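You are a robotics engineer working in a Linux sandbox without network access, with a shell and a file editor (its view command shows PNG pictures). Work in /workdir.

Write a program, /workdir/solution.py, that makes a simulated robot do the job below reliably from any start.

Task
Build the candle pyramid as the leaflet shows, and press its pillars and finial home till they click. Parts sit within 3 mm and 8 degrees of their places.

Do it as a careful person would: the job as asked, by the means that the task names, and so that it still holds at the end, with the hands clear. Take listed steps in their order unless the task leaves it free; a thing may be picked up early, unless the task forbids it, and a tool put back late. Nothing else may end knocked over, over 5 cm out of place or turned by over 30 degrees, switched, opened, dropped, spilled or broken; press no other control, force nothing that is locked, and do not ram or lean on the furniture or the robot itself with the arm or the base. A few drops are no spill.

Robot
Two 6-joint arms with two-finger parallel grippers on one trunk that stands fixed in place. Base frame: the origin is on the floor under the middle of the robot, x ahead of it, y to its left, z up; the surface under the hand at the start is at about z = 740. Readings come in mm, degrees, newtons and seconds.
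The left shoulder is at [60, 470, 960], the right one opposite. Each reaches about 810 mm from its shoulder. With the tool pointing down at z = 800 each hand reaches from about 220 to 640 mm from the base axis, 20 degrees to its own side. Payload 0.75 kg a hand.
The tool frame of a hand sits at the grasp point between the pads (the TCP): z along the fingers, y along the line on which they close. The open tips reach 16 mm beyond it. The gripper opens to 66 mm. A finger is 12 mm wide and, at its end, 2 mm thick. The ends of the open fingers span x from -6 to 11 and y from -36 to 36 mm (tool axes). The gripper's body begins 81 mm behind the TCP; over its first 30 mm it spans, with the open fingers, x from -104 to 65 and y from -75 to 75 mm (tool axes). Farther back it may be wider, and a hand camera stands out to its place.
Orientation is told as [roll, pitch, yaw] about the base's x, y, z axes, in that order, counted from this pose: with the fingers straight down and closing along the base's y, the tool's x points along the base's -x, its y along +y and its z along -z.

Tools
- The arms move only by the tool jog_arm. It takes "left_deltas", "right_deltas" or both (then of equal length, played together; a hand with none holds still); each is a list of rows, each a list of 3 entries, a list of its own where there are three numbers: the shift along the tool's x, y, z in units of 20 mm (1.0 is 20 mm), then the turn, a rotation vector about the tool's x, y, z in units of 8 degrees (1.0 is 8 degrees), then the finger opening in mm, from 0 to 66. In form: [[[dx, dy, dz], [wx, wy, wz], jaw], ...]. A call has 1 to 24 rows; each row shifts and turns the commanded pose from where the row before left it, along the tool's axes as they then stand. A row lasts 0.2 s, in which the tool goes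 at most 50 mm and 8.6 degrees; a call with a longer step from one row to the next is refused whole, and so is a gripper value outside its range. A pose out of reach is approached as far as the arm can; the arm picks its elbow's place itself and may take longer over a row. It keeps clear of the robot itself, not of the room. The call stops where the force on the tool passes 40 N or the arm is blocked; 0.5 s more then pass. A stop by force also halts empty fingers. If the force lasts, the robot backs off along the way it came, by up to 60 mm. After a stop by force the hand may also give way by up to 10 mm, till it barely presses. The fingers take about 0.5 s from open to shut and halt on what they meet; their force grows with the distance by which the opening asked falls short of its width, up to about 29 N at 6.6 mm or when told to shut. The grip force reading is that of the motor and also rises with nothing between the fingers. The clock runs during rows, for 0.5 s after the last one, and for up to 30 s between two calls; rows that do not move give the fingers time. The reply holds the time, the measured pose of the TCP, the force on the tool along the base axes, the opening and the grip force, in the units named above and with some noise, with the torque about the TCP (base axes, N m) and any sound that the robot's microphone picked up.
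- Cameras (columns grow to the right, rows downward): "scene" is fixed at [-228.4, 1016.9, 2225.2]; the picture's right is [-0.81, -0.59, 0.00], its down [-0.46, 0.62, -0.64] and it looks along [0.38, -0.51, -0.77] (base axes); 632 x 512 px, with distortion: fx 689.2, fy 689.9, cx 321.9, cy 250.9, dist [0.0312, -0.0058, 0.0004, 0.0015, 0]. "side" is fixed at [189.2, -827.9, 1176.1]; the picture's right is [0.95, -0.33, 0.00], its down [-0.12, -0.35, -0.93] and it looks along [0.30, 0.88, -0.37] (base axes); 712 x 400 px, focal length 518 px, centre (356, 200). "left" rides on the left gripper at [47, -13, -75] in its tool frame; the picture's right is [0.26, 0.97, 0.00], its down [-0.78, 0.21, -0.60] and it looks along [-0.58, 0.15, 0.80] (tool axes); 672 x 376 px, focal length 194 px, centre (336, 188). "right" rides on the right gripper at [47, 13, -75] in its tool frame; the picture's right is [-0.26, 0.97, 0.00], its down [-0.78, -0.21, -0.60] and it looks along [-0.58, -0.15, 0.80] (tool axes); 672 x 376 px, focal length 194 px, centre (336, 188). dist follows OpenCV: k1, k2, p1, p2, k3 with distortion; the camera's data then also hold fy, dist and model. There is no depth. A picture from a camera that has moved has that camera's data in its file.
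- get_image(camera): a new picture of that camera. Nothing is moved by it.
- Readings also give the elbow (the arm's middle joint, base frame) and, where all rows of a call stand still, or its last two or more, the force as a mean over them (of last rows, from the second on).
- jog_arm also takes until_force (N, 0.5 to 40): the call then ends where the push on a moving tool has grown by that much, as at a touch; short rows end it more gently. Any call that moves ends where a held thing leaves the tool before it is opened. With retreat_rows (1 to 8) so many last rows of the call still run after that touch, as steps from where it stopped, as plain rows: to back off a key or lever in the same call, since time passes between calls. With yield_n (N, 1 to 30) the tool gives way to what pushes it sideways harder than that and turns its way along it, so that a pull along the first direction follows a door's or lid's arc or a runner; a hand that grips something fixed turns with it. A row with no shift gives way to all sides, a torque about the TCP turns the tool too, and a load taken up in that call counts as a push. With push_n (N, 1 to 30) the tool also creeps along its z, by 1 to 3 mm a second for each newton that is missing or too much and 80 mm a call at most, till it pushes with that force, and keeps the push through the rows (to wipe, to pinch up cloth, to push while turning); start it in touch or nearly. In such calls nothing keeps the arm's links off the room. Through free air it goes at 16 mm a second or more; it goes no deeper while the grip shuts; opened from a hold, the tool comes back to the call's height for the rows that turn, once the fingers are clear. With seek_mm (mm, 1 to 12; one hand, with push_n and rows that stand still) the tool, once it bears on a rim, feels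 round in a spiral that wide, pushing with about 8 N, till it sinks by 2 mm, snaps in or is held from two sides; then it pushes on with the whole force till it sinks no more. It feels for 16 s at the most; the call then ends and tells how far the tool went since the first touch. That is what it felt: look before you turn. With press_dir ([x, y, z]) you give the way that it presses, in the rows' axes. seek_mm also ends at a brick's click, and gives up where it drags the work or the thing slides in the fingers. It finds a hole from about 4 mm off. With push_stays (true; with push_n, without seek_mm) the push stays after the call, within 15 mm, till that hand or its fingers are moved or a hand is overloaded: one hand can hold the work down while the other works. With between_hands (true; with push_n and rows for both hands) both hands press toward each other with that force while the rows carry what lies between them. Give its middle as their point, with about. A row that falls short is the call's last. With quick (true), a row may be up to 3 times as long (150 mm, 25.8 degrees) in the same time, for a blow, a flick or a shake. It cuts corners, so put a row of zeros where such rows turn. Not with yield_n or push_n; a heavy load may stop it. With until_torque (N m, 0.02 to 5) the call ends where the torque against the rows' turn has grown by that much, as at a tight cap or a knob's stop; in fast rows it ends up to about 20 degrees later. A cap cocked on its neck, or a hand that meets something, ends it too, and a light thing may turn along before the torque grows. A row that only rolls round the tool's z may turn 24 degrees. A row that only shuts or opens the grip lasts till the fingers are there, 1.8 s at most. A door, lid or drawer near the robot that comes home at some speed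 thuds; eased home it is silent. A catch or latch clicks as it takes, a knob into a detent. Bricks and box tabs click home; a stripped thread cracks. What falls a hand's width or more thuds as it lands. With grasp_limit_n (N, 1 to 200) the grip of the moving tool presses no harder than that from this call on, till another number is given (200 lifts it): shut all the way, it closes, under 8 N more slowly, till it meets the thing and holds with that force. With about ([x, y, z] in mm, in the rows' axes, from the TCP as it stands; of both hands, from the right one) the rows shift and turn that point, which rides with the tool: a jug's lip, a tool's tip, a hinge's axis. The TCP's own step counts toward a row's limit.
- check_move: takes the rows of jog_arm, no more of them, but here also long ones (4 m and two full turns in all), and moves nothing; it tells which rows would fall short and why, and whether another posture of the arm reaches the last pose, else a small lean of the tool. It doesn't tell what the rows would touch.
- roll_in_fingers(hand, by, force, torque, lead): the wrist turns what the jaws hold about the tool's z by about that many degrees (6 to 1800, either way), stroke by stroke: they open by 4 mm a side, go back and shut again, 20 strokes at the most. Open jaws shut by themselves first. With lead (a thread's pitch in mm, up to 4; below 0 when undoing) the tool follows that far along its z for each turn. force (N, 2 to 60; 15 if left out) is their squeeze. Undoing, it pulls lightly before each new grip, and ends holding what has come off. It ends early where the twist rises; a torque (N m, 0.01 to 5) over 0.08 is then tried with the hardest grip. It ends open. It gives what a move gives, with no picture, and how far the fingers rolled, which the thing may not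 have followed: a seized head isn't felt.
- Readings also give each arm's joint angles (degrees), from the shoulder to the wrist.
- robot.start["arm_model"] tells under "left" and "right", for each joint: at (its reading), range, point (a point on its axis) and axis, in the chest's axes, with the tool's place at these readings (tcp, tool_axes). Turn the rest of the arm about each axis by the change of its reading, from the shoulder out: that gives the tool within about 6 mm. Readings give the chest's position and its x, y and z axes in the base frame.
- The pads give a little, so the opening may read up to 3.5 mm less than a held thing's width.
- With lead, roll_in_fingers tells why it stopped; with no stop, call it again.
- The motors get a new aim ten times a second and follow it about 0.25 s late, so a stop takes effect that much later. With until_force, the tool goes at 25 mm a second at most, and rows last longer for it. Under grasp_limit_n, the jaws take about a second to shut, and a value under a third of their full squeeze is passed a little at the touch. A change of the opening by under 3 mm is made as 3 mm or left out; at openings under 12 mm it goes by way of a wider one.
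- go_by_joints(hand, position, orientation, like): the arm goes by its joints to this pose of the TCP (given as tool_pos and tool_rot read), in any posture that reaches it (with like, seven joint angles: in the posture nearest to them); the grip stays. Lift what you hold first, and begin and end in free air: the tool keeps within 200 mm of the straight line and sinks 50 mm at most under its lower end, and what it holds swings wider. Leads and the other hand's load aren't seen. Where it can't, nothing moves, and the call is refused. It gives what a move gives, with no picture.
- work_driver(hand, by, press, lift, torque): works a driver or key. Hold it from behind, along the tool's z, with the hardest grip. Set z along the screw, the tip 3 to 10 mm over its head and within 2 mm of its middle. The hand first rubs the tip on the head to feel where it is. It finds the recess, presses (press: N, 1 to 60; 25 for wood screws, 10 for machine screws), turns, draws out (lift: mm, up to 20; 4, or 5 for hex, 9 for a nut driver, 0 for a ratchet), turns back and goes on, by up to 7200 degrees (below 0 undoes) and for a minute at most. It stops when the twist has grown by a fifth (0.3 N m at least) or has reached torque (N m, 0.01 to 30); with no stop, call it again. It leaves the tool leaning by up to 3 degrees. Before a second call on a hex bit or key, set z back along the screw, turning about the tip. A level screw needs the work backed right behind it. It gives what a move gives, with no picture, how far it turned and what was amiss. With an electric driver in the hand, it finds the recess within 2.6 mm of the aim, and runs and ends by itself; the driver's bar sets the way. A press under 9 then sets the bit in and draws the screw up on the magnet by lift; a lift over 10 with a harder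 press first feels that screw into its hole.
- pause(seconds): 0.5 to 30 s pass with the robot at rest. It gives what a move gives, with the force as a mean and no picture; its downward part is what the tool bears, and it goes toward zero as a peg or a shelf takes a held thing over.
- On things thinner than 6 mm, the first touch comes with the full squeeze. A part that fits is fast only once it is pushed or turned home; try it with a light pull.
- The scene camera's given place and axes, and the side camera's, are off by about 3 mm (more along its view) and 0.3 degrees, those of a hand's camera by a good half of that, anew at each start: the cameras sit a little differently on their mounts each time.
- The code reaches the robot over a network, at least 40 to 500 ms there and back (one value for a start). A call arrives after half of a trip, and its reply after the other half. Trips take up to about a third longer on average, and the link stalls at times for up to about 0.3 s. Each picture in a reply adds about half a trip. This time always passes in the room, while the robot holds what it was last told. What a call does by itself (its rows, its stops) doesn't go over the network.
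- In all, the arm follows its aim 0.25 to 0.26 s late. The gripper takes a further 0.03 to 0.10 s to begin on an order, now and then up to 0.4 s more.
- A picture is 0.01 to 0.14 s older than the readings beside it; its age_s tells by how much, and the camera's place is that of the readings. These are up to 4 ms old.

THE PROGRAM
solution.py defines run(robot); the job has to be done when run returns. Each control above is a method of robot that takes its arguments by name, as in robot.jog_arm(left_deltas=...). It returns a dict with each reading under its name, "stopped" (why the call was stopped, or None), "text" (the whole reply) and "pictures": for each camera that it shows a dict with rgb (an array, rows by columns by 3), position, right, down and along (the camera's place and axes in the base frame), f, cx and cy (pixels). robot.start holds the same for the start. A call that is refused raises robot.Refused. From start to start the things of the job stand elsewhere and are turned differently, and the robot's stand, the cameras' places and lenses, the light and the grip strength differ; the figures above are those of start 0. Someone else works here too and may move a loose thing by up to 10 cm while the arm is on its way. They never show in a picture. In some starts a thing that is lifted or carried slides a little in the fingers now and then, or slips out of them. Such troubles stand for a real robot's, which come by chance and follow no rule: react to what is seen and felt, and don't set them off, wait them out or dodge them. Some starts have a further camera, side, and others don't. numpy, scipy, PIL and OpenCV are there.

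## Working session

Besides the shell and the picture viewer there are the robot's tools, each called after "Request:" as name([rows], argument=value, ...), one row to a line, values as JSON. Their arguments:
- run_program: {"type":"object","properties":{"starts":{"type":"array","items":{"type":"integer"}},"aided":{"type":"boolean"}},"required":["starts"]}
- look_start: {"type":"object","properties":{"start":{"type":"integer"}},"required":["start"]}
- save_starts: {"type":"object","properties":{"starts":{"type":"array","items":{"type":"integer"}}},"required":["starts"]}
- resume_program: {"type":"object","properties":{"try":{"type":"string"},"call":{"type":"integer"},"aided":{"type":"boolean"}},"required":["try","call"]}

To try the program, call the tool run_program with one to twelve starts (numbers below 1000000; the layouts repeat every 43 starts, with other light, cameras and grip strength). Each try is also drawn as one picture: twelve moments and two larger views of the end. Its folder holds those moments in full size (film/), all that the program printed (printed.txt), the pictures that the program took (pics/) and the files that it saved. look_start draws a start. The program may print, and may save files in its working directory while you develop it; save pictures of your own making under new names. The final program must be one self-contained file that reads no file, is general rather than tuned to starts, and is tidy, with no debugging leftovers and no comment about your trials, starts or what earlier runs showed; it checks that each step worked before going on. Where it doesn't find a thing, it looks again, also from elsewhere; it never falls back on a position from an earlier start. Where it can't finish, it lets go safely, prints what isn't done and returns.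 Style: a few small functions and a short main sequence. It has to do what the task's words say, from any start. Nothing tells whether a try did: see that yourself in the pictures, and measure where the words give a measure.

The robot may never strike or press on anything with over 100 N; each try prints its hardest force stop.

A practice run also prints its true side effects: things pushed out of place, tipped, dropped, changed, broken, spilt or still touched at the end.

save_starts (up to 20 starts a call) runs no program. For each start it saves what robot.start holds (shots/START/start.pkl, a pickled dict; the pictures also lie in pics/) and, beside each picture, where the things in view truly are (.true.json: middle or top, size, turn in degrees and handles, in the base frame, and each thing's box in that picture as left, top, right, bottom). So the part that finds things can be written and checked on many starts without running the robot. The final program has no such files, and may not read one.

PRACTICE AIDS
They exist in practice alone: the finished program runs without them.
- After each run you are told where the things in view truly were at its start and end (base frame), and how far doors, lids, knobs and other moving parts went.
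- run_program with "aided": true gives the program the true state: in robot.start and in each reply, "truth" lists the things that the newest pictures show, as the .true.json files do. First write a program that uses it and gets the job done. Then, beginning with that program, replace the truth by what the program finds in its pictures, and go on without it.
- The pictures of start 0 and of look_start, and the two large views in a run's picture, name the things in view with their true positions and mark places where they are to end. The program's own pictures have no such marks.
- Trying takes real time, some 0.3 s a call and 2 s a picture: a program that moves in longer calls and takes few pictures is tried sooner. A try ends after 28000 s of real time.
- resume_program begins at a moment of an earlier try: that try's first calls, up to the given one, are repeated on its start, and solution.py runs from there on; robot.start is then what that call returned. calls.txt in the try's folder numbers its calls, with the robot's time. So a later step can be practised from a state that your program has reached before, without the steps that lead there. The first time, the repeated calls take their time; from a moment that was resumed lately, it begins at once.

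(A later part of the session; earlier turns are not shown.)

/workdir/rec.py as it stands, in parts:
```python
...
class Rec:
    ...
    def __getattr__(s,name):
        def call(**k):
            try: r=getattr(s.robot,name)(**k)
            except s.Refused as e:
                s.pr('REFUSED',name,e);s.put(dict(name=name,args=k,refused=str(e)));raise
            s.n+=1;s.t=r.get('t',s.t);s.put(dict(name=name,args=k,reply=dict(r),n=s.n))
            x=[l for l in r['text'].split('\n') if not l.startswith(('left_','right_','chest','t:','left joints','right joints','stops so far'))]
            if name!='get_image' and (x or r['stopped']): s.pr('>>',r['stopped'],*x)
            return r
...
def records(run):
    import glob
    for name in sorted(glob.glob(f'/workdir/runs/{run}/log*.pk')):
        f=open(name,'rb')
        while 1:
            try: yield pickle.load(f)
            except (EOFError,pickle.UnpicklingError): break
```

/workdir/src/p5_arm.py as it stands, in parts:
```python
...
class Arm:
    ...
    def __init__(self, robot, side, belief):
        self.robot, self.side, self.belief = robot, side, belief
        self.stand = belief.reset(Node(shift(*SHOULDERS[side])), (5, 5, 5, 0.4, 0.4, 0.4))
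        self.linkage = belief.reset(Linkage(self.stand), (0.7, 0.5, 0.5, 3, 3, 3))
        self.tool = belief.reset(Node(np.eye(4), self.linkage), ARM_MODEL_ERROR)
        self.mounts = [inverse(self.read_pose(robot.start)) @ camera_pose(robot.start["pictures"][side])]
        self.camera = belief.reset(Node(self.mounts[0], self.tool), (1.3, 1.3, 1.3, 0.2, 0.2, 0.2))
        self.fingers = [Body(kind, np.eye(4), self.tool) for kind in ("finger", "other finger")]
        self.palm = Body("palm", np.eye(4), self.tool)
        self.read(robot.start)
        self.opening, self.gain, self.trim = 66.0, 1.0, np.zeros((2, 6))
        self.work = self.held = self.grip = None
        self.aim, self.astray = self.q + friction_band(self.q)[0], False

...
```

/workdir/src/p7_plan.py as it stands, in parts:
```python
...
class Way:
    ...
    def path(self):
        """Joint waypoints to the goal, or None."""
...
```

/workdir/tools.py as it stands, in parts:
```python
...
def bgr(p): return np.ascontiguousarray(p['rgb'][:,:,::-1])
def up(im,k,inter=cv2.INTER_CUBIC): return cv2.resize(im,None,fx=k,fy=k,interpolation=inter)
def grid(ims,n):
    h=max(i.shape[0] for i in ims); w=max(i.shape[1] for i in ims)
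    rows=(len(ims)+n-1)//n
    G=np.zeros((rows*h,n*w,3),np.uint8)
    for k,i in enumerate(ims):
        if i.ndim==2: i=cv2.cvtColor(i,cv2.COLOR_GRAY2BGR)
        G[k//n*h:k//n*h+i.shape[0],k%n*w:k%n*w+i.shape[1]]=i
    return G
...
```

Request:
run_program(starts=[259,295,272,271,5,9,12,15,24,35,39,40])

```text
start 259: the program ran to its end; ended at 394 s after 265 calls; force stops 0; side effects: none; picture: runs/016_start259/film.png
truly, at the start (base frame, mm): pyramid base middle [573.0, -31.0, 755.0], turned -4.0 degrees; turntable middle [424.0, -242.0, 769.0], turned 117.0 degrees; wooden fir middle [353.0, -369.0, 768.0], turned -66.0 degrees; toadstool middle [520.0, -458.0, 770.0], turned 27.0 degrees; snowman middle [530.0, -395.0, 774.0], turned -170.0 degrees; pyramid candle middle [561.0, -255.0, 782.0], turned -89.0 degrees; pyramid candle middle [562.0, -317.0, 782.0], turned -89.0 degrees; pyramid candle middle [563.0, -379.0, 782.0], turned -89.0 degrees; pyramid candle middle [564.0, -441.0, 782.0], turned -89.0 degrees; brass spindle middle [646.0, -444.0, 817.0], turned -89.0 degrees; yoke middle [570.0, 215.0, 761.0], turned 0.0 degrees; rotor hub middle [409.0, 130.0, 762.0], turned 97.0 degrees; vane middle [338.0, 382.0, 749.0], turned -152.0 degrees; vane middle [438.0, 320.0, 766.0], turned -90.0 degrees; vane middle [486.0, 320.0, 766.0], turned -90.0 degrees; vane middle [534.0, 320.0, 766.0], turned -90.0 degrees
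truly, at the end (base frame, mm): pyramid base middle [414.0, -22.0, 755.0], turned -53.0 degrees; turntable middle [413.0, -22.0, 777.0], turned -173.0 degrees; wooden fir middle [393.0, 1.0, 807.0], turned -76.0 degrees; toadstool middle [404.0, -51.0, 800.0], turned 21.0 degrees; snowman middle [444.0, -16.0, 804.0], turned -170.0 degrees; pyramid candle middle [431.0, 54.0, 790.0], turned -22.0 degrees; pyramid candle middle [492.0, -26.0, 790.0], turned -4.0 degrees; pyramid candle middle [335.0, -18.0, 790.0], turned -19.0 degrees; pyramid candle middle [396.0, -98.0, 790.0], turned -38.0 degrees; brass spindle middle [647.0, -443.0, 817.0], turned -89.0 degrees; yoke middle [570.0, 215.0, 761.0], turned 0.0 degrees; rotor hub middle [409.0, 130.0, 762.0], turned 97.0 degrees; vane middle [338.0, 382.0, 749.0], turned -152.0 degrees; vane middle [438.0, 320.0, 766.0], turned -90.0 degrees; vane middle [486.0, 320.0, 766.0], turned -90.0 degrees; vane middle [534.0, 320.0, 766.0], turned -90.0 degrees
ok 393.9

start 295: the program ran to its end; ended at 389 s after 232 calls; force stops 0; side effects: none; picture: runs/016_start295/film.png
truly, at the start (base frame, mm): pyramid base middle [573.0, 4.0, 755.0], turned -96.0 degrees; turntable middle [348.0, -185.0, 760.0], turned -119.0 degrees; wooden fir middle [356.0, -361.0, 768.0], turned 131.0 degrees; toadstool middle [455.0, -428.0, 762.0], turned 167.0 degrees; snowman middle [591.0, -424.0, 766.0], turned -164.0 degrees; pyramid candle middle [545.0, -190.0, 782.0], turned -90.0 degrees; pyramid candle middle [545.0, -252.0, 782.0], turned -90.0 degrees; pyramid candle middle [545.0, -314.0, 782.0], turned -90.0 degrees; pyramid candle middle [545.0, -376.0, 782.0], turned -90.0 degrees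; brass spindle middle [627.0, -380.0, 817.0], turned -90.0 degrees; yoke middle [570.0, 265.0, 761.0], turned 0.0 degrees; rotor hub middle [374.0, 202.0, 762.0], turned 138.0 degrees; vane middle [390.0, 370.0, 766.0], turned -90.0 degrees; vane middle [438.0, 370.0, 766.0], turned -90.0 degrees; vane middle [486.0, 370.0, 766.0], turned -90.0 degrees; vane middle [534.0, 370.0, 766.0], turned -90.0 degrees
truly, at the end (base frame, mm): pyramid base middle [408.0, 7.0, 755.0], turned -58.0 degrees; turntable middle [408.0, 7.0, 777.0], turned 137.0 degrees; wooden fir middle [433.0, -12.0, 807.0], turned -126.0 degrees; toadstool middle [413.0, 38.0, 800.0], turned 129.0 degrees; snowman middle [380.0, -5.0, 804.0], turned -139.0 degrees; pyramid candle middle [485.0, -4.0, 790.0], turned -54.0 degrees; pyramid candle middle [331.0, 17.0, 790.0], turned -55.0 degrees; pyramid candle middle [545.0, -314.0, 782.0], turned -90.0 degrees; pyramid candle middle [545.0, -376.0, 782.0], turned -90.0 degrees; brass spindle middle [627.0, -380.0, 817.0], turned -90.0 degrees; yoke middle [570.0, 265.0, 761.0], turned 0.0 degrees; rotor hub middle [374.0, 202.0, 762.0], turned 138.0 degrees; vane middle [390.0, 370.0, 766.0], turned -90.0 degrees; vane middle [438.0, 370.0, 766.0], turned -90.0 degrees; vane middle [486.0, 370.0, 766.0], turned -90.0 degrees; vane middle [534.0, 370.0, 766.0], turned -90.0 degrees
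ok 388.9

start 272: the program ran to its end; ended at 388 s after 287 calls; force stops 0; side effects: none; picture: runs/016_start272/film.png
truly, at the start (base frame, mm): pyramid base middle [536.0, 42.0, 755.0], turned -86.0 degrees; turntable middle [390.0, -134.0, 769.0], turned -16.0 degrees; wooden fir middle [364.0, -362.0, 776.0], turned 67.0 degrees; toadstool middle [465.0, -323.0, 770.0], turned 133.0 degrees; snowman middle [480.0, -372.0, 766.0], turned 117.0 degrees; pyramid candle middle [528.0, -138.0, 782.0], turned -90.0 degrees; pyramid candle middle [528.0, -200.0, 782.0], turned -90.0 degrees; pyramid candle middle [528.0, -262.0, 782.0], turned -90.0 degrees; pyramid candle middle [528.0, -324.0, 782.0], turned -90.0 degrees; brass spindle middle [610.0, -328.0, 817.0], turned -90.0 degrees; yoke middle [585.0, 328.0, 761.0], turned -5.0 degrees; rotor hub middle [427.0, 349.0, 762.0], turned -128.0 degrees; vane middle [414.0, 449.0, 766.0], turned -95.0 degrees; vane middle [462.0, 444.0, 766.0], turned -95.0 degrees; vane middle [510.0, 440.0, 766.0], turned -95.0 degrees; vane middle [558.0, 436.0, 766.0], turned -95.0 degrees
truly, at the end (base frame, mm): pyramid base middle [407.0, 69.0, 755.0], turned -58.0 degrees; turntable middle [407.0, 69.0, 777.0], turned -61.0 degrees; wooden fir middle [364.0, -362.0, 776.0], turned 67.0 degrees; toadstool middle [465.0, -323.0, 770.0], turned 133.0 degrees; snowman middle [480.0, -372.0, 766.0], turned 117.0 degrees; pyramid candle middle [528.0, -138.0, 782.0], turned -90.0 degrees; pyramid candle middle [528.0, -200.0, 782.0], turned -90.0 degrees; pyramid candle middle [528.0, -262.0, 782.0], turned -90.0 degrees; pyramid candle middle [528.0, -324.0, 782.0], turned -90.0 degrees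; brass spindle middle [407.0, 69.0, 846.0], turned -83.0 degrees; yoke middle [407.0, 69.0, 875.0], turned -58.0 degrees; rotor hub middle [407.0, 69.0, 914.0], turned -151.0 degrees; vane middle [416.0, 449.0, 766.0], turned -95.0 degrees; vane middle [464.0, 445.0, 766.0], turned -95.0 degrees; vane middle [512.0, 441.0, 766.0], turned -95.0 degrees; vane middle [559.0, 436.0, 766.0], turned -95.0 degrees
ok 388.3

start 271: the program ran to its end; ended at 373 s after 285 calls; force stops 0; side effects: none; picture: runs/016_start271/film.png
truly, at the start (base frame, mm): pyramid base middle [575.0, 69.0, 755.0], turned -92.0 degrees; turntable middle [382.0, -217.0, 769.0], turned 14.0 degrees; wooden fir middle [647.0, -209.0, 776.0], turned 128.0 degrees; toadstool middle [471.0, -360.0, 770.0], turned -122.0 degrees; snowman middle [482.0, -297.0, 774.0], turned -14.0 degrees; pyramid candle middle [563.0, -146.0, 782.0], turned -94.0 degrees; pyramid candle middle [559.0, -208.0, 782.0], turned -94.0 degrees; pyramid candle middle [555.0, -270.0, 782.0], turned -94.0 degrees; pyramid candle middle [551.0, -332.0, 782.0], turned -94.0 degrees; brass spindle middle [632.0, -341.0, 817.0], turned -94.0 degrees; yoke middle [576.0, 330.0, 761.0], turned -6.0 degrees; rotor hub middle [409.0, 283.0, 762.0], turned -24.0 degrees; vane middle [408.0, 453.0, 766.0], turned -96.0 degrees; vane middle [456.0, 448.0, 766.0], turned -96.0 degrees; vane middle [503.0, 443.0, 766.0], turned -96.0 degrees; vane middle [551.0, 438.0, 766.0], turned -96.0 degrees
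truly, at the end (base frame, mm): pyramid base middle [407.0, 27.0, 755.0], turned -58.0 degrees; turntable middle [406.0, 27.0, 777.0], turned -27.0 degrees; wooden fir middle [647.0, -209.0, 776.0], turned 128.0 degrees; toadstool middle [471.0, -360.0, 770.0], turned -122.0 degrees; snowman middle [482.0, -297.0, 774.0], turned -13.0 degrees; pyramid candle middle [484.0, 16.0, 790.0], turned -92.0 degrees; pyramid candle middle [329.0, 37.0, 790.0], turned -76.0 degrees; pyramid candle middle [382.0, -47.0, 790.0], turned -33.0 degrees; pyramid candle middle [431.0, 101.0, 790.0], turned -110.0 degrees; brass spindle middle [633.0, -341.0, 817.0], turned -94.0 degrees; yoke middle [576.0, 330.0, 761.0], turned -6.0 degrees; rotor hub middle [409.0, 283.0, 762.0], turned -24.0 degrees; vane middle [408.0, 453.0, 766.0], turned -96.0 degrees; vane middle [456.0, 448.0, 766.0], turned -96.0 degrees; vane middle [503.0, 443.0, 766.0], turned -96.0 degrees; vane middle [551.0, 438.0, 766.0], turned -96.0 degrees
ok 373.3

start 5: the program ran to its end; ended at 359 s after 195 calls; force stops 0; side effects: none; picture: runs/016_start5/film.png
truly, at the start (base frame, mm): pyramid base middle [551.0, 45.0, 755.0], turned -87.0 degrees; turntable middle [372.0, -228.0, 769.0], turned -143.0 degrees; wooden fir middle [604.0, -292.0, 776.0], turned -88.0 degrees; toadstool middle [439.0, -328.0, 770.0], turned -135.0 degrees; snowman middle [488.0, -348.0, 774.0], turned -118.0 degrees; pyramid candle middle [527.0, -150.0, 782.0], turned -82.0 degrees; pyramid candle middle [536.0, -211.0, 782.0], turned -82.0 degrees; pyramid candle middle [544.0, -273.0, 782.0], turned -82.0 degrees; pyramid candle middle [553.0, -334.0, 782.0], turned -82.0 degrees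; brass spindle middle [635.0, -327.0, 817.0], turned -82.0 degrees; yoke middle [568.0, 331.0, 761.0], turned -2.0 degrees; rotor hub middle [360.0, 244.0, 761.0], turned 132.0 degrees; vane middle [365.0, 383.0, 754.0], turned -71.0 degrees; vane middle [440.0, 441.0, 766.0], turned -92.0 degrees; vane middle [488.0, 439.0, 766.0], turned -92.0 degrees; vane middle [536.0, 437.0, 766.0], turned -92.0 degrees
truly, at the end (base frame, mm): pyramid base middle [551.0, 45.0, 755.0], turned -87.0 degrees; turntable middle [372.0, -228.0, 769.0], turned -143.0 degrees; wooden fir middle [604.0, -292.0, 776.0], turned -88.0 degrees; toadstool middle [439.0, -328.0, 770.0], turned -135.0 degrees; snowman middle [488.0, -348.0, 774.0], turned -118.0 degrees; pyramid candle middle [527.0, -150.0, 782.0], turned -82.0 degrees; pyramid candle middle [536.0, -211.0, 782.0], turned -82.0 degrees; pyramid candle middle [544.0, -273.0, 782.0], turned -82.0 degrees; pyramid candle middle [553.0, -334.0, 782.0], turned -82.0 degrees; brass spindle middle [635.0, -327.0, 817.0], turned -82.0 degrees; yoke middle [566.0, 331.0, 761.0], turned -2.0 degrees; rotor hub middle [370.0, 149.0, 754.0], turned -167.0 degrees; vane middle [424.0, 308.0, 758.0], turned -49.0 degrees; vane middle [438.0, 441.0, 766.0], turned -92.0 degrees; vane middle [486.0, 439.0, 766.0], turned -92.0 degrees; vane middle [534.0, 437.0, 766.0], turned -92.0 degrees
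ok 358.4

start 9: the program ran to its end; ended at 515 s after 291 calls; force stops 0; side effects: none; picture: runs/016_start9/film.png
truly, at the start (base frame, mm): pyramid base middle [553.0, 52.0, 755.0], turned 51.0 degrees; turntable middle [440.0, -175.0, 769.0], turned -92.0 degrees; wooden fir middle [391.0, -352.0, 776.0], turned -147.0 degrees; toadstool middle [511.0, -357.0, 770.0], turned -1.0 degrees; snowman middle [432.0, -276.0, 774.0], turned 78.0 degrees; pyramid candle middle [561.0, -144.0, 782.0], turned -92.0 degrees; pyramid candle middle [559.0, -206.0, 782.0], turned -92.0 degrees; pyramid candle middle [557.0, -268.0, 782.0], turned -92.0 degrees; pyramid candle middle [555.0, -330.0, 782.0], turned -92.0 degrees; brass spindle middle [637.0, -336.0, 817.0], turned -92.0 degrees; yoke middle [571.0, 315.0, 761.0], turned 8.0 degrees; rotor hub middle [383.0, 292.0, 762.0], turned -152.0 degrees; vane middle [378.0, 394.0, 766.0], turned -82.0 degrees; vane middle [425.0, 401.0, 766.0], turned -82.0 degrees; vane middle [473.0, 408.0, 766.0], turned -82.0 degrees; vane middle [520.0, 414.0, 766.0], turned -82.0 degrees
truly, at the end (base frame, mm): pyramid base middle [553.0, 52.0, 755.0], turned 51.0 degrees; turntable middle [440.0, -175.0, 769.0], turned -92.0 degrees; wooden fir middle [391.0, -352.0, 776.0], turned -147.0 degrees; toadstool middle [511.0, -357.0, 770.0], turned -1.0 degrees; snowman middle [432.0, -276.0, 774.0], turned 78.0 degrees; pyramid candle middle [561.0, -144.0, 782.0], turned -92.0 degrees; pyramid candle middle [559.0, -206.0, 782.0], turned -92.0 degrees; pyramid candle middle [557.0, -268.0, 782.0], turned -92.0 degrees; pyramid candle middle [555.0, -330.0, 782.0], turned -92.0 degrees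; brass spindle middle [637.0, -336.0, 817.0], turned -92.0 degrees; yoke middle [571.0, 315.0, 761.0], turned 8.0 degrees; rotor hub middle [447.0, 114.0, 754.0], turned -146.0 degrees; vane middle [378.0, 394.0, 766.0], turned -82.0 degrees; vane middle [425.0, 401.0, 766.0], turned -82.0 degrees; vane middle [473.0, 408.0, 766.0], turned -82.0 degrees; vane middle [520.0, 414.0, 766.0], turned -82.0 degrees
ok 515.2

start 12: the program ran to its end; ended at 415 s after 231 calls; force stops 0; side effects: none; picture: runs/016_start12/film.png
truly, at the start (base frame, mm): pyramid base middle [495.0, 41.0, 755.0], turned -95.0 degrees; turntable middle [361.0, -169.0, 769.0], turned -171.0 degrees; wooden fir middle [324.0, -300.0, 776.0], turned 33.0 degrees; toadstool middle [371.0, -420.0, 770.0], turned -123.0 degrees; snowman middle [397.0, -295.0, 774.0], turned 13.0 degrees; pyramid candle middle [505.0, -208.0, 782.0], turned -92.0 degrees; pyramid candle middle [502.0, -270.0, 782.0], turned -92.0 degrees; pyramid candle middle [500.0, -332.0, 782.0], turned -92.0 degrees; pyramid candle middle [498.0, -394.0, 782.0], turned -92.0 degrees; brass spindle middle [580.0, -401.0, 817.0], turned -92.0 degrees; yoke middle [527.0, 285.0, 761.0], turned -3.0 degrees; rotor hub middle [333.0, 217.0, 762.0], turned -72.0 degrees; vane middle [325.0, 294.0, 754.0], turned -6.0 degrees; vane middle [400.0, 396.0, 766.0], turned -93.0 degrees; vane middle [448.0, 394.0, 766.0], turned -93.0 degrees; vane middle [496.0, 391.0, 766.0], turned -93.0 degrees
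truly, at the end (base frame, mm): pyramid base middle [495.0, 41.0, 755.0], turned -95.0 degrees; turntable middle [361.0, -169.0, 769.0], turned -171.0 degrees; wooden fir middle [324.0, -300.0, 776.0], turned 33.0 degrees; toadstool middle [371.0, -420.0, 770.0], turned -123.0 degrees; snowman middle [397.0, -295.0, 774.0], turned 13.0 degrees; pyramid candle middle [505.0, -208.0, 782.0], turned -92.0 degrees; pyramid candle middle [502.0, -270.0, 782.0], turned -92.0 degrees; pyramid candle middle [500.0, -332.0, 782.0], turned -92.0 degrees; pyramid candle middle [498.0, -394.0, 782.0], turned -92.0 degrees; brass spindle middle [580.0, -401.0, 817.0], turned -92.0 degrees; yoke middle [528.0, 285.0, 761.0], turned -3.0 degrees; rotor hub middle [323.0, 169.0, 754.0], turned -89.0 degrees; vane middle [271.0, 198.0, 763.0], turned 151.0 degrees; vane middle [400.0, 395.0, 766.0], turned -93.0 degrees; vane middle [448.0, 393.0, 766.0], turned -93.0 degrees; vane middle [496.0, 391.0, 766.0], turned -93.0 degrees
ok 415.0

start 15: the program ran to its end; ended at 432 s after 204 calls; force stops 0; side effects: none; picture: runs/016_start15/film.png
truly, at the start (base frame, mm): pyramid base middle [565.0, 21.0, 755.0], turned -177.0 degrees; turntable middle [395.0, -246.0, 769.0], turned -19.0 degrees; wooden fir middle [397.0, -471.0, 768.0], turned 96.0 degrees; toadstool middle [494.0, -442.0, 770.0], turned 127.0 degrees; snowman middle [451.0, -354.0, 774.0], turned 43.0 degrees; pyramid candle middle [545.0, -240.0, 782.0], turned -90.0 degrees; pyramid candle middle [545.0, -302.0, 782.0], turned -90.0 degrees; pyramid candle middle [545.0, -364.0, 782.0], turned -90.0 degrees; pyramid candle middle [545.0, -426.0, 782.0], turned -90.0 degrees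; brass spindle middle [627.0, -430.0, 817.0], turned -90.0 degrees; yoke middle [588.0, 236.0, 761.0], turned -1.0 degrees; rotor hub middle [422.0, 224.0, 762.0], turned -32.0 degrees; vane middle [366.0, 356.0, 750.0], turned 53.0 degrees; vane middle [458.0, 344.0, 766.0], turned -91.0 degrees; vane middle [506.0, 343.0, 766.0], turned -91.0 degrees; vane middle [554.0, 342.0, 766.0], turned -91.0 degrees
truly, at the end (base frame, mm): pyramid base middle [565.0, 21.0, 755.0], turned -177.0 degrees; turntable middle [395.0, -246.0, 769.0], turned -19.0 degrees; wooden fir middle [397.0, -471.0, 768.0], turned 96.0 degrees; toadstool middle [494.0, -442.0, 770.0], turned 127.0 degrees; snowman middle [451.0, -354.0, 774.0], turned 43.0 degrees; pyramid candle middle [545.0, -240.0, 782.0], turned -90.0 degrees; pyramid candle middle [545.0, -302.0, 782.0], turned -90.0 degrees; pyramid candle middle [545.0, -364.0, 782.0], turned -90.0 degrees; pyramid candle middle [545.0, -426.0, 782.0], turned -90.0 degrees; brass spindle middle [627.0, -430.0, 817.0], turned -90.0 degrees; yoke middle [588.0, 236.0, 761.0], turned -1.0 degrees; rotor hub middle [357.0, 122.0, 754.0], turned -75.0 degrees; vane middle [443.0, 476.0, 750.0], turned 178.0 degrees; vane middle [458.0, 344.0, 766.0], turned -91.0 degrees; vane middle [506.0, 343.0, 766.0], turned -91.0 degrees; vane middle [554.0, 342.0, 766.0], turned -91.0 degrees
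ok 431.4

start 24: the program ran to its end; ended at 401 s after 207 calls; force stops 0; side effects: none; picture: runs/016_start24/film.png
truly, at the start (base frame, mm): pyramid base middle [527.0, 21.0, 755.0], turned -95.0 degrees; turntable middle [364.0, -192.0, 769.0], turned -135.0 degrees; wooden fir middle [549.0, -234.0, 776.0], turned 180.0 degrees; toadstool middle [408.0, -429.0, 762.0], turned -8.0 degrees; snowman middle [399.0, -309.0, 774.0], turned 32.0 degrees; pyramid candle middle [495.0, -190.0, 782.0], turned -90.0 degrees; pyramid candle middle [495.0, -252.0, 782.0], turned -90.0 degrees; pyramid candle middle [495.0, -314.0, 782.0], turned -90.0 degrees; pyramid candle middle [495.0, -376.0, 782.0], turned -90.0 degrees; brass spindle middle [577.0, -380.0, 817.0], turned -90.0 degrees; yoke middle [523.0, 273.0, 761.0], turned 0.0 degrees; rotor hub middle [329.0, 222.0, 762.0], turned 85.0 degrees; vane middle [343.0, 378.0, 766.0], turned -90.0 degrees; vane middle [391.0, 378.0, 766.0], turned -90.0 degrees; vane middle [439.0, 378.0, 766.0], turned -90.0 degrees; vane middle [487.0, 378.0, 766.0], turned -90.0 degrees
truly, at the end (base frame, mm): pyramid base middle [527.0, 21.0, 755.0], turned -95.0 degrees; turntable middle [364.0, -192.0, 769.0], turned -135.0 degrees; wooden fir middle [549.0, -234.0, 776.0], turned 180.0 degrees; toadstool middle [408.0, -429.0, 762.0], turned -8.0 degrees; snowman middle [399.0, -309.0, 774.0], turned 32.0 degrees; pyramid candle middle [495.0, -190.0, 782.0], turned -90.0 degrees; pyramid candle middle [495.0, -252.0, 782.0], turned -90.0 degrees; pyramid candle middle [495.0, -314.0, 782.0], turned -90.0 degrees; pyramid candle middle [495.0, -376.0, 782.0], turned -90.0 degrees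; brass spindle middle [577.0, -380.0, 817.0], turned -90.0 degrees; yoke middle [523.0, 272.0, 761.0], turned 0.0 degrees; rotor hub middle [354.0, 148.0, 754.0], turned 90.0 degrees; vane middle [343.0, 377.0, 766.0], turned -90.0 degrees; vane middle [391.0, 377.0, 766.0], turned -90.0 degrees; vane middle [439.0, 377.0, 766.0], turned -90.0 degrees; vane middle [487.0, 377.0, 766.0], turned -90.0 degrees
ok 401.2

start 35: the program ran to its end; ended at 407 s after 219 calls; force stops 5, the hardest at 48 N; side effects: none; picture: runs/016_start35/film.png
truly, at the start (base frame, mm): pyramid base middle [504.0, 100.0, 755.0], turned -172.0 degrees; turntable middle [336.0, -120.0, 769.0], turned 144.0 degrees; wooden fir middle [327.0, -282.0, 776.0], turned 111.0 degrees; toadstool middle [440.0, -288.0, 770.0], turned 30.0 degrees; snowman middle [408.0, -213.0, 774.0], turned 136.0 degrees; pyramid candle middle [480.0, -99.0, 782.0], turned -88.0 degrees; pyramid candle middle [482.0, -161.0, 782.0], turned -88.0 degrees; pyramid candle middle [483.0, -223.0, 782.0], turned -88.0 degrees; pyramid candle middle [485.0, -285.0, 782.0], turned -88.0 degrees; brass spindle middle [568.0, -287.0, 817.0], turned -88.0 degrees; yoke middle [520.0, 365.0, 761.0], turned 0.0 degrees; rotor hub middle [372.0, 280.0, 762.0], turned 10.0 degrees; vane middle [346.0, 441.0, 751.0], turned -17.0 degrees; vane middle [305.0, 356.0, 752.0], turned -98.0 degrees; vane middle [386.0, 531.0, 759.0], turned -162.0 degrees; vane middle [484.0, 470.0, 766.0], turned -90.0 degrees
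truly, at the end (base frame, mm): pyramid base middle [504.0, 100.0, 755.0], turned -172.0 degrees; turntable middle [336.0, -120.0, 769.0], turned 144.0 degrees; wooden fir middle [327.0, -282.0, 776.0], turned 111.0 degrees; toadstool middle [440.0, -288.0, 770.0], turned 30.0 degrees; snowman middle [408.0, -213.0, 774.0], turned 136.0 degrees; pyramid candle middle [480.0, -99.0, 782.0], turned -88.0 degrees; pyramid candle middle [482.0, -161.0, 782.0], turned -88.0 degrees; pyramid candle middle [483.0, -223.0, 782.0], turned -88.0 degrees; pyramid candle middle [485.0, -285.0, 782.0], turned -88.0 degrees; brass spindle middle [568.0, -287.0, 817.0], turned -88.0 degrees; yoke middle [521.0, 364.0, 761.0], turned 0.0 degrees; rotor hub middle [314.0, 179.0, 754.0], turned -10.0 degrees; vane middle [275.0, 133.0, 763.0], turned -130.0 degrees; vane middle [308.0, 355.0, 752.0], turned -96.0 degrees; vane middle [353.0, 226.0, 763.0], turned 50.0 degrees; vane middle [485.0, 469.0, 766.0], turned -90.0 degrees
ok 407.0

start 39: the program ran to its end; ended at 317 s after 187 calls; force stops 0; side effects: none; picture: runs/016_start39/film.png
truly, at the start (base frame, mm): pyramid base middle [517.0, 1.0, 755.0], turned -83.0 degrees; turntable middle [382.0, -203.0, 769.0], turned -33.0 degrees; wooden fir middle [335.0, -310.0, 776.0], turned -101.0 degrees; toadstool middle [403.0, -334.0, 770.0], turned -70.0 degrees; snowman middle [451.0, -330.0, 774.0], turned -90.0 degrees; pyramid candle middle [517.0, -195.0, 782.0], turned -90.0 degrees; pyramid candle middle [517.0, -257.0, 782.0], turned -90.0 degrees; pyramid candle middle [516.0, -319.0, 782.0], turned -90.0 degrees; pyramid candle middle [516.0, -381.0, 782.0], turned -90.0 degrees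; brass spindle middle [598.0, -385.0, 817.0], turned -90.0 degrees; yoke middle [532.0, 279.0, 761.0], turned -2.0 degrees; rotor hub middle [358.0, 197.0, 762.0], turned 116.0 degrees; vane middle [321.0, 384.0, 754.0], turned -57.0 degrees; vane middle [404.0, 389.0, 766.0], turned -92.0 degrees; vane middle [452.0, 388.0, 766.0], turned -92.0 degrees; vane middle [500.0, 386.0, 766.0], turned -92.0 degrees
truly, at the end (base frame, mm): pyramid base middle [517.0, 1.0, 755.0], turned -83.0 degrees; turntable middle [382.0, -203.0, 769.0], turned -33.0 degrees; wooden fir middle [335.0, -310.0, 776.0], turned -101.0 degrees; toadstool middle [403.0, -334.0, 770.0], turned -70.0 degrees; snowman middle [451.0, -330.0, 774.0], turned -90.0 degrees; pyramid candle middle [517.0, -195.0, 782.0], turned -90.0 degrees; pyramid candle middle [517.0, -257.0, 782.0], turned -90.0 degrees; pyramid candle middle [516.0, -319.0, 782.0], turned -90.0 degrees; pyramid candle middle [516.0, -381.0, 782.0], turned -90.0 degrees; brass spindle middle [598.0, -385.0, 817.0], turned -90.0 degrees; yoke middle [532.0, 279.0, 761.0], turned -2.0 degrees; rotor hub middle [376.0, 161.0, 754.0], turned 105.0 degrees; vane middle [410.0, 249.0, 758.0], turned -47.0 degrees; vane middle [404.0, 389.0, 766.0], turned -92.0 degrees; vane middle [452.0, 387.0, 766.0], turned -92.0 degrees; vane middle [500.0, 386.0, 766.0], turned -92.0 degrees
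ok 316.6

start 40: the program ran to its end; ended at 319 s after 198 calls; force stops 0; side effects: none; picture: runs/016_start40/film.png
truly, at the start (base frame, mm): pyramid base middle [515.0, -11.0, 755.0], turned 83.0 degrees; turntable middle [317.0, -159.0, 769.0], turned 50.0 degrees; wooden fir middle [612.0, -230.0, 768.0], turned -167.0 degrees; toadstool middle [444.0, -394.0, 770.0], turned 76.0 degrees; snowman middle [395.0, -350.0, 774.0], turned -113.0 degrees; pyramid candle middle [495.0, -190.0, 782.0], turned -90.0 degrees; pyramid candle middle [495.0, -252.0, 782.0], turned -90.0 degrees; pyramid candle middle [495.0, -314.0, 782.0], turned -90.0 degrees; pyramid candle middle [495.0, -376.0, 782.0], turned -90.0 degrees; brass spindle middle [577.0, -380.0, 817.0], turned -90.0 degrees; yoke middle [520.0, 265.0, 761.0], turned 0.0 degrees; rotor hub middle [600.0, 203.0, 762.0], turned 113.0 degrees; vane middle [340.0, 370.0, 766.0], turned -90.0 degrees; vane middle [388.0, 370.0, 766.0], turned -90.0 degrees; vane middle [436.0, 370.0, 766.0], turned -90.0 degrees; vane middle [484.0, 370.0, 766.0], turned -90.0 degrees
truly, at the end (base frame, mm): pyramid base middle [515.0, -11.0, 755.0], turned 83.0 degrees; turntable middle [317.0, -159.0, 769.0], turned 50.0 degrees; wooden fir middle [612.0, -230.0, 768.0], turned -167.0 degrees; toadstool middle [444.0, -394.0, 770.0], turned 76.0 degrees; snowman middle [395.0, -350.0, 774.0], turned -113.0 degrees; pyramid candle middle [495.0, -190.0, 782.0], turned -90.0 degrees; pyramid candle middle [495.0, -252.0, 782.0], turned -90.0 degrees; pyramid candle middle [495.0, -314.0, 782.0], turned -90.0 degrees; pyramid candle middle [495.0, -376.0, 782.0], turned -90.0 degrees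; brass spindle middle [577.0, -380.0, 817.0], turned -90.0 degrees; yoke middle [520.0, 265.0, 761.0], turned 0.0 degrees; rotor hub middle [316.0, 62.0, 754.0], turned 121.0 degrees; vane middle [340.0, 370.0, 766.0], turned -90.0 degrees; vane middle [388.0, 370.0, 766.0], turned -90.0 degrees; vane middle [436.0, 370.0, 766.0], turned -90.0 degrees; vane middle [484.0, 370.0, 766.0], turned -90.0 degrees
ok 318.7
```

```bash
cd /workdir; for s in 259 295 272 271 5 9 12 15 24 35 39 40; do echo "== $s"; grep -h "TROUBLE\|GIVING\|Error" runs/016_start$s/out.txt | sed 's/^\[\([0-9]*\) [0-9]* [0-9]*\] TROUBLE/\1/' | cut -c1-70 | tr '\n' ';'; echo; done; grep -H "ACROSS\|BLOCKED" runs/016*/out.txt | sed 's/runs.016_start//;s/.out.txt:\[\([0-9]*\) [0-9]* [0-9]*\]/ \1/;s/  */ /g;s/\(0\.[0-9][0-9]\)[0-9]*/\1/g' | cut -c1-110
```

```text
== 259
49 the base it didn't stay where it was put;    if time.time()-DEV['R'].t0>DEV['limit']: raise TimeoutError;TimeoutError;
== 295
41 the base stopped in row 6 (left hand): the arm was blocked; the com;49 the base it didn't stay where it was put;    if time.time()-DEV['R'].t0>DEV['limit']: raise TimeoutError;TimeoutError;
== 272
117 pillar 2 its place has moved;    if time.time()-DEV['R'].t0>DEV['limit']: raise TimeoutError;TimeoutError;
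== 271
190 candle 3 it doesn't go in;198 candle 3 its place has moved;    if time.time()-DEV['R'].t0>DEV['limit']: raise TimeoutError;TimeoutError;
== 5
68 vane 1 it didn't stay where it was put;130 vane 1 it didn't stay where it was put;[132 252 1026] GIVING UP vane 1;193 click stopped in row 3 (left hand): the held thing left the tool; ;
== 9
118 vane 1 it doesn't go in;171 vane 1 its place has moved;175 vane 1 the hub isn't where it was;[282 479 2058] GIVING UP vane 1;    if time.time()-DEV['R'].t0>DEV['limit']: raise TimeoutError;TimeoutError;
== 12
[174 318 1311] GIVING UP vane 2;229 click stopped in row 2 (left hand): the held thing left the tool; ;
== 15
84 vane 1 it didn't stay where it was put;103 vane 1 it didn't stay where it was put;122 vane 1 it didn't stay where it was put;141 vane 1 it didn't stay where it was put;[143 316 1216] GIVING UP vane 1;
== 24
85 vane 1 it didn't stay where it was put;104 vane 1 it didn't stay where it was put;123 vane 1 it didn't stay where it was put;132 vane 1 out of reach;[134 250 986] GIVING UP vane 1;205 click stopped in row 3 (left hand): the held thing left the tool; ;
== 35
126 vane 3 stopped in row 2 (left hand): the force on the tool passed ;133 vane 3 stopped in row 2 (left hand): the force on the tool passed ;140 vane 3 stopped in row 2 (left hand): the force on the tool passed ;147 vane 3 stopped in row 2 (left hand): the force on the tool passed ;154 vane 3 stopped in row 2 (left hand): the force on the tool passed ;[156 282 1194] GIVING UP vane 3;166 finial 1 there is no place to put it down;205 finial 1 its place has moved;    if time.time()-DEV['R'].t0>DEV['limit']: raise TimeoutError;TimeoutError;
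== 39
67 vane 1 it didn't stay where it was put;[129 229 1018] GIVING UP vane 1;185 click stopped in row 2 (left hand): the held thing left the tool; ;
== 40
[127 224 955] GIVING UP vane 1;183 click stopped in row 2 (left hand): the held thing left the tool; ;
12 70 ACROSS vane (93, 0.41) [-1.76 0.5 -1.44] [0.54 3.24 0.48]
12 74 BLOCKED vane (0, 0) 0.9
12 78 ACROSS vane (0, 0.0) [-0.37 -0.74 0.04] [0. 0.03 0.22]
12 83 BLOCKED vane (0, 0) 0.5
12 214 ACROSS finial (0, 0.0) [-0.04 -0.01 0. ] [-0. 0. -0.01]
15 182 ACROSS finial (20, 0.42) [ 0.1 -0.08 0.38] [-0.09 0.41 0.04]
24 188 ACROSS finial (27, 0.54) [0.23 0.55 0.27] [ 0.95 0.41 -0.02]
259 67 ACROSS turntable (0, 0.0) [-0.03 -0.03 -0.03] [0. 0. 0.02]
259 94 ACROSS fir (29, 0.69) [ 1.16 -0.06 0.09] [-0.16 -0.7 0.05]
259 121 ACROSS toadstool (24, 0.52) [-0.82 -0.24 -0.75] [-0.45 1.21 -0.16]
259 149 ACROSS snowman (36, 0.45) [-1.41 -0.31 -0.35] [-0.41 1.47 -0.13]
259 175 ACROSS candle (0, 0.0) [ 0.03 0.04 -0.01] [-0.01 -0.01 -0.03]
259 202 ACROSS candle (33, 0.69) [ 0.4 -0.24 0.15] [-0.3 -0.11 0.11]
259 228 ACROSS candle (0, 0.0) [ 0.06 0.02 -0.03] [-0.01 -0.01 -0.05]
259 253 ACROSS candle (37, 0.58) [-0.55 -0.41 0.31] [-0.62 1.92 -0.01]
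271 56 ACROSS turntable (108, 0.44) [ 0.22 -0.06 0.19] [-0.09 -0.55 -0.3 ]
271 82 ACROSS candle (0, 0.0) [-0.07 -0.08 0.02] [-0. -0. -0.05]
271 109 ACROSS candle (24, 0.68) [-1.7 -0.33 0.07] [-0.35 1.7 -0.03]
271 115 BLOCKED candle (0, 0) -0.0
271 119 ACROSS candle (41, 0.65) [-0.62 -1.89 0.98] [-2.1 0.63 0.24]
271 143 ACROSS candle (0, 0.0) [ 0.02 -0.01 0.01] [0. 0. 0.]
271 146 BLOCKED candle (0, 0) 0.1
271 149 ACROSS candle (0, 0.0) [ 0.04 -0.05 0. ] [-0. 0. -0.02]
271 152 BLOCKED candle (0, 0) -0.4
271 157 BLOCKED candle (1, 0) -0.5
271 165 BLOCKED candle (-1, 0) 0.0
271 168 ACROSS candle (0, 0.0) [ 0.06 -0.02 -0.01] [-0. 0.01 -0.01]
271 172 BLOCKED candle (0, 1) -0.5
271 178 BLOCKED candle (0, -1) -0.0
271 184 BLOCKED candle (2, 0) -0.4
271 190 BLOCKED candle (-2, 0) -0.1
271 198 ACROSS candle (23, 0.50) [-8.52 -0.91 -0.69] [-0.83 6.77 -0.14]
271 206 ACROSS candle (32, 0.62) [-0.06 0.21 -0.24] [ 0.14 0.73 -0.44]
271 230 ACROSS candle (0, 0.0) [-0.11 0.04 0. ] [-0. 0. 0.07]
271 256 ACROSS pillar (0, 0.0) [ 0.07 -0.05 -0.02] [ 0.01 0. -0. ]
271 260 BLOCKED pillar (0, 0) -0.5
271 263 ACROSS pillar (0, 0.0) [ 0.03 -0.06 -0.01] [0.01 0. 0.02]
272 55 ACROSS turntable (127, 0.52) [-1.82 -0.34 -1.4 ] [-0.66 4.03 -0.96]
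272 82 ACROSS pillar (97, 0.54) [ 0.48 1.49 -0.94] [ 0.78 0.15 -0.07]
272 124 ACROSS pillar (0, 0.0) [ 0.03 -0.01 -0.01] [-0. 0. -0.01]
272 165 ACROSS yoke (99, 0.66) [-1.51 0.44 0.81] [0.66 1.58 0.44]
272 187 ACROSS spindle (0, 0.0) [ 0.05 -0.1 -0.01] [ 0. 0.01 -0.08]
272 194 BLOCKED spindle (0, 0) 1.5
272 198 ACROSS spindle (16, 0.03) [ 2.03 -0.19 -0.08] [ 0.06 -0.66 -0.05]
272 205 BLOCKED spindle (0, 0) 1.3
272 214 BLOCKED spindle (1, 0) 1.4
272 225 ACROSS spindle (54, 0.49) [-0.83 0.83 -0.11] [ 0.36 0.51 -0.04]
272 252 ACROSS hub (14, 0.17) [-0.16 -0. 0.41] [-0.32 -0.55 -0.06]
272 277 ACROSS vane (27, 0.60) [-0.63 0.01 0.41] [-0.05 0.54 -0.13]
295 84 ACROSS turntable (124, 0.58) [ 1.84 2.07 -0.62] [ 3.1 -1.37 0.25]
295 109 ACROSS fir (23, 0.71) [-0.47 0.24 0.45] [ 0.6 0.48 -0.01]
295 133 ACROSS toadstool (28, 0.54) [-1.43 -0.14 -0.32] [-0.21 1.96 0.01]
295 156 ACROSS snowman (32, 0.39) [-0.94 0.01 -0.37] [0.07 1.4 0.02]
295 162 BLOCKED snowman (0, 0) -3.4
295 165 ACROSS snowman (34, 0.43) [-0.15 0. 0.78] [0.42 0.39 0.14]
295 189 ACROSS candle (36, 0.52) [-0.38 -0.57 0.42] [-0.56 0.83 0.2 ]
295 195 BLOCKED candle (0, 0) -1.1
295 198 ACROSS candle (36, 0.51) [-0.84 -0.71 0.65] [-0.49 0.58 0.31]
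295 222 ACROSS candle (16, 0.57) [ 0.75 -0.71 0.33] [-0.77 -0.18 -0.08]
35 67 ACROSS vane (83, 0.74) [-0.41 0.32 -0.42] [ 0.27 -0.33 -0.04]
35 70 BLOCKED vane (0, 0) 1.4
35 73 ACROSS vane (81, 0.71) [ 1.01 -0.65 0.91] [-0.99 -0.33 0.43]
35 99 ACROSS vane (94, 0.33) [ 1.23 -0.59 -1.23] [-0.63 1.01 -0.17]
35 104 BLOCKED vane (0, 0) 1.9
35 108 ACROSS vane (0, 0.0) [-0.25 -0.34 -0.02] [0.03 0.02 0.09]
35 212 ACROSS finial (0, 0.0) [0.01 0.08 0. ] [ 0. 0. -0.02]
39 169 ACROSS finial (30, 0.50) [-0.86 0.04 -0.06] [-0.12 1.06 -0.03]
40 165 ACROSS finial (0, 0.0) [-0.03 0.04 0. ] [-0. -0. -0.01]
5 174 ACROSS finial (31, 0.50) [-0.2 -0.34 -0.48] [-0.53 1.74 -0.1 ]
9 66 ACROSS vane (97, 0.18) [0.03 0.12 0.05] [-0. 0.01 -0.02]
9 70 BLOCKED vane (0, 0) 2.0
9 73 ACROSS vane (98, 0.16) [-0.23 -0.06 0.02] [-0. 0. 0.04]
9 77 BLOCKED vane (0, 0) 2.0
9 84 BLOCKED vane (1, 0) 1.1
9 90 BLOCKED vane (-1, 0) 0.9
9 94 ACROSS vane (0, 0.0) [-0.49 -0.04 0.01] [-0. -0. 0.16]
9 100 BLOCKED vane (0, 1) 0.7
9 105 BLOCKED vane (0, -1) 0.7
9 111 BLOCKED vane (2, 0) 0.7
9 118 BLOCKED vane (-2, 0) 0.7
9 126 ACROSS vane (68, 0.14) [-0.19 0.08 -0. ] [-0. -0. 0.04]
9 131 BLOCKED vane (0, 0) -6.1
9 134 ACROSS vane (66, 0.17) [-0.29 0.07 -0.01] [-0. -0.01 0.08]
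9 139 BLOCKED vane (0, 0) -5.7
9 146 BLOCKED vane (1, 0) -5.0
9 152 BLOCKED vane (-1, 0) 0.5
9 155 ACROSS vane (68, 0.15) [ 0.3 -0.33 -0.01] [0. 0.01 0.01]
9 158 BLOCKED vane (0, 1) 0.5
9 169 BLOCKED vane (0, -1) -5.8
```

```bash
cd /workdir; export OMP_NUM_THREADS=1; W=200 /tmp/lg 016 295 33 50 "moved? base.*0\.0[0-9] -> 0\.[01]" | head -30; cat > /tmp/u4.py <<'E'
import sys;sys.path.insert(0,'/workdir')
from vt import *
from rec import records
ims=[]
for r in records('016_start295'):
    if r['name']=='get_image' and 33<r['n']<46:
        c,p=list(r['reply']['pictures'].items())[0];im=bgr(p);print(r['n'],c,im.shape)
        if c in('left','right'): im=np.ascontiguousarray(im[::-1,::-1])
        if c=='scene': im=up(im[130:380,150:480],2)
        cv2.putText(im,str(r['n']),(5,20),0,.7,(0,255,255),2);ims.append(im)
    if r.get('n',0)>46: break
cv2.imwrite('/workdir/v/a.png',grid(ims,2))
E
python3 /tmp/u4.py
```

```text
33 moved? base 900.0 0.35 -> 0.51 YES [-1.12 0.09 1.32 -0.2 -1.14 -0.12]
33 held (900, 0.51) [-1.62 0.29 1.41 0.1 -2.89 0.33] 21.8 None
33 carry 0 [-62. 47. 80. 48. 41. -88.]
38 >> stopped in row 6 (left hand): the arm was blocked; the commanded pose is now the measured one stopped in row 6 (left hand): the arm was blocked; the commanded pose is now the measured one
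41 TROUBLE the base stopped in row 6 (left hand): the arm was blocked; the commanded pose is now the measured one
42 STEP the base
42 carry 0 [-62. 47. 80. 48. 41. -88.]
43 astray [-0.34 -0.44 0.43 0.56 0.52 -0.53]
44 doubted ('base', 901, 0.05)
44 moved? base 857.0 0.05 -> 0.14 [-5.24 0.17 3.4 3.15 -6.3 4.7]
44 moved? base 861.0 0.05 -> 0.14 [-5.16 0.1 3.38 3.24 -6.14 4.76]
44 moved? base 993.0 0.05 -> 0.06 [13.19 0.35 -10.34 -1.63 23.68 0.32]
44 moved? base 950.0 0.05 -> 0.17 [1.51 0.91 0.74 2.12 -13.8 4.61]
44 moved? base 200.0 0.05 -> 0.09 [3.61 -0.06 -20.93 -0.69 43.5 -0.75]
44 moved? base 823.0 0.05 -> 0.08 [-14.41 0.65 7.28 -0.46 -30.79 3.99]
44 moved? base 1049.0 0.05 -> 0.09 [-5.22 -4.33 -1.6 15.1 -2.44 7.98]
44 moved? base 787.0 0.05 -> 0.1 [-2.28 8.71 -3.56 -19.29 -4.64 3.93]
44 moved? base 843.0 0.05 -> 0.16 [-2.14 2.7 0.23 3.35 -9.14 9.67]
44 moved? base 1155.0 0.05 -> 0.07 [0.93 0.47 10.92 2.8 13.46 4.57]
44 moved? base 972.0 0.05 -> 0.13 [1.87 1.31 0.18 0.88 -15.42 3.49]
44 moved? base 0.0 0.05 -> 0.0 [6.38 0.89 -8.62 -0.82 36.33 1.62]
44 moved? base 896.0 0.05 -> 0.08 [-4.59 1.02 5.54 0.11 -21.45 4.05]
44 moved? base 1082.0 0.05 -> 0.1 [-2.78 -4.72 3.27 18.34 -0.63 6.03]
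44 moved? base 720.0 0.05 -> 0.07 [-7.48 8.71 7.3 -21.72 -7.1 1.32]
44 moved? base 999.0 0.05 -> 0.08 [9.51 1.26 5.12 -0.3 -3.31 1.18]
44 moved? base 910.0 0.05 -> 0.06 [1.02 2.48 15.91 -0.4 5.62 5.72]
44 moved? base 976.0 0.05 -> 0.08 [1.77 1.33 5.14 1.37 -15.16 2.96]
44 moved? base 31.0 0.05 -> 0.04 [21.8 0.03 -1.47 1.94 46.99 1.51]
44 moved? base 917.0 0.05 -> 0.04 [-2.11 -2.63 19.56 3.76 -28.02 0.41]
44 moved? base 838.0 0.05 -> 0.18 [-0.71 -3.61 11.57 16.36 -7.51 9.86]
35 left (376, 672, 3)
37 left (376, 672, 3)
39 left (376, 672, 3)
40 scene (512, 632, 3)
41 side (400, 712, 3)
44 left (376, 672, 3)
```

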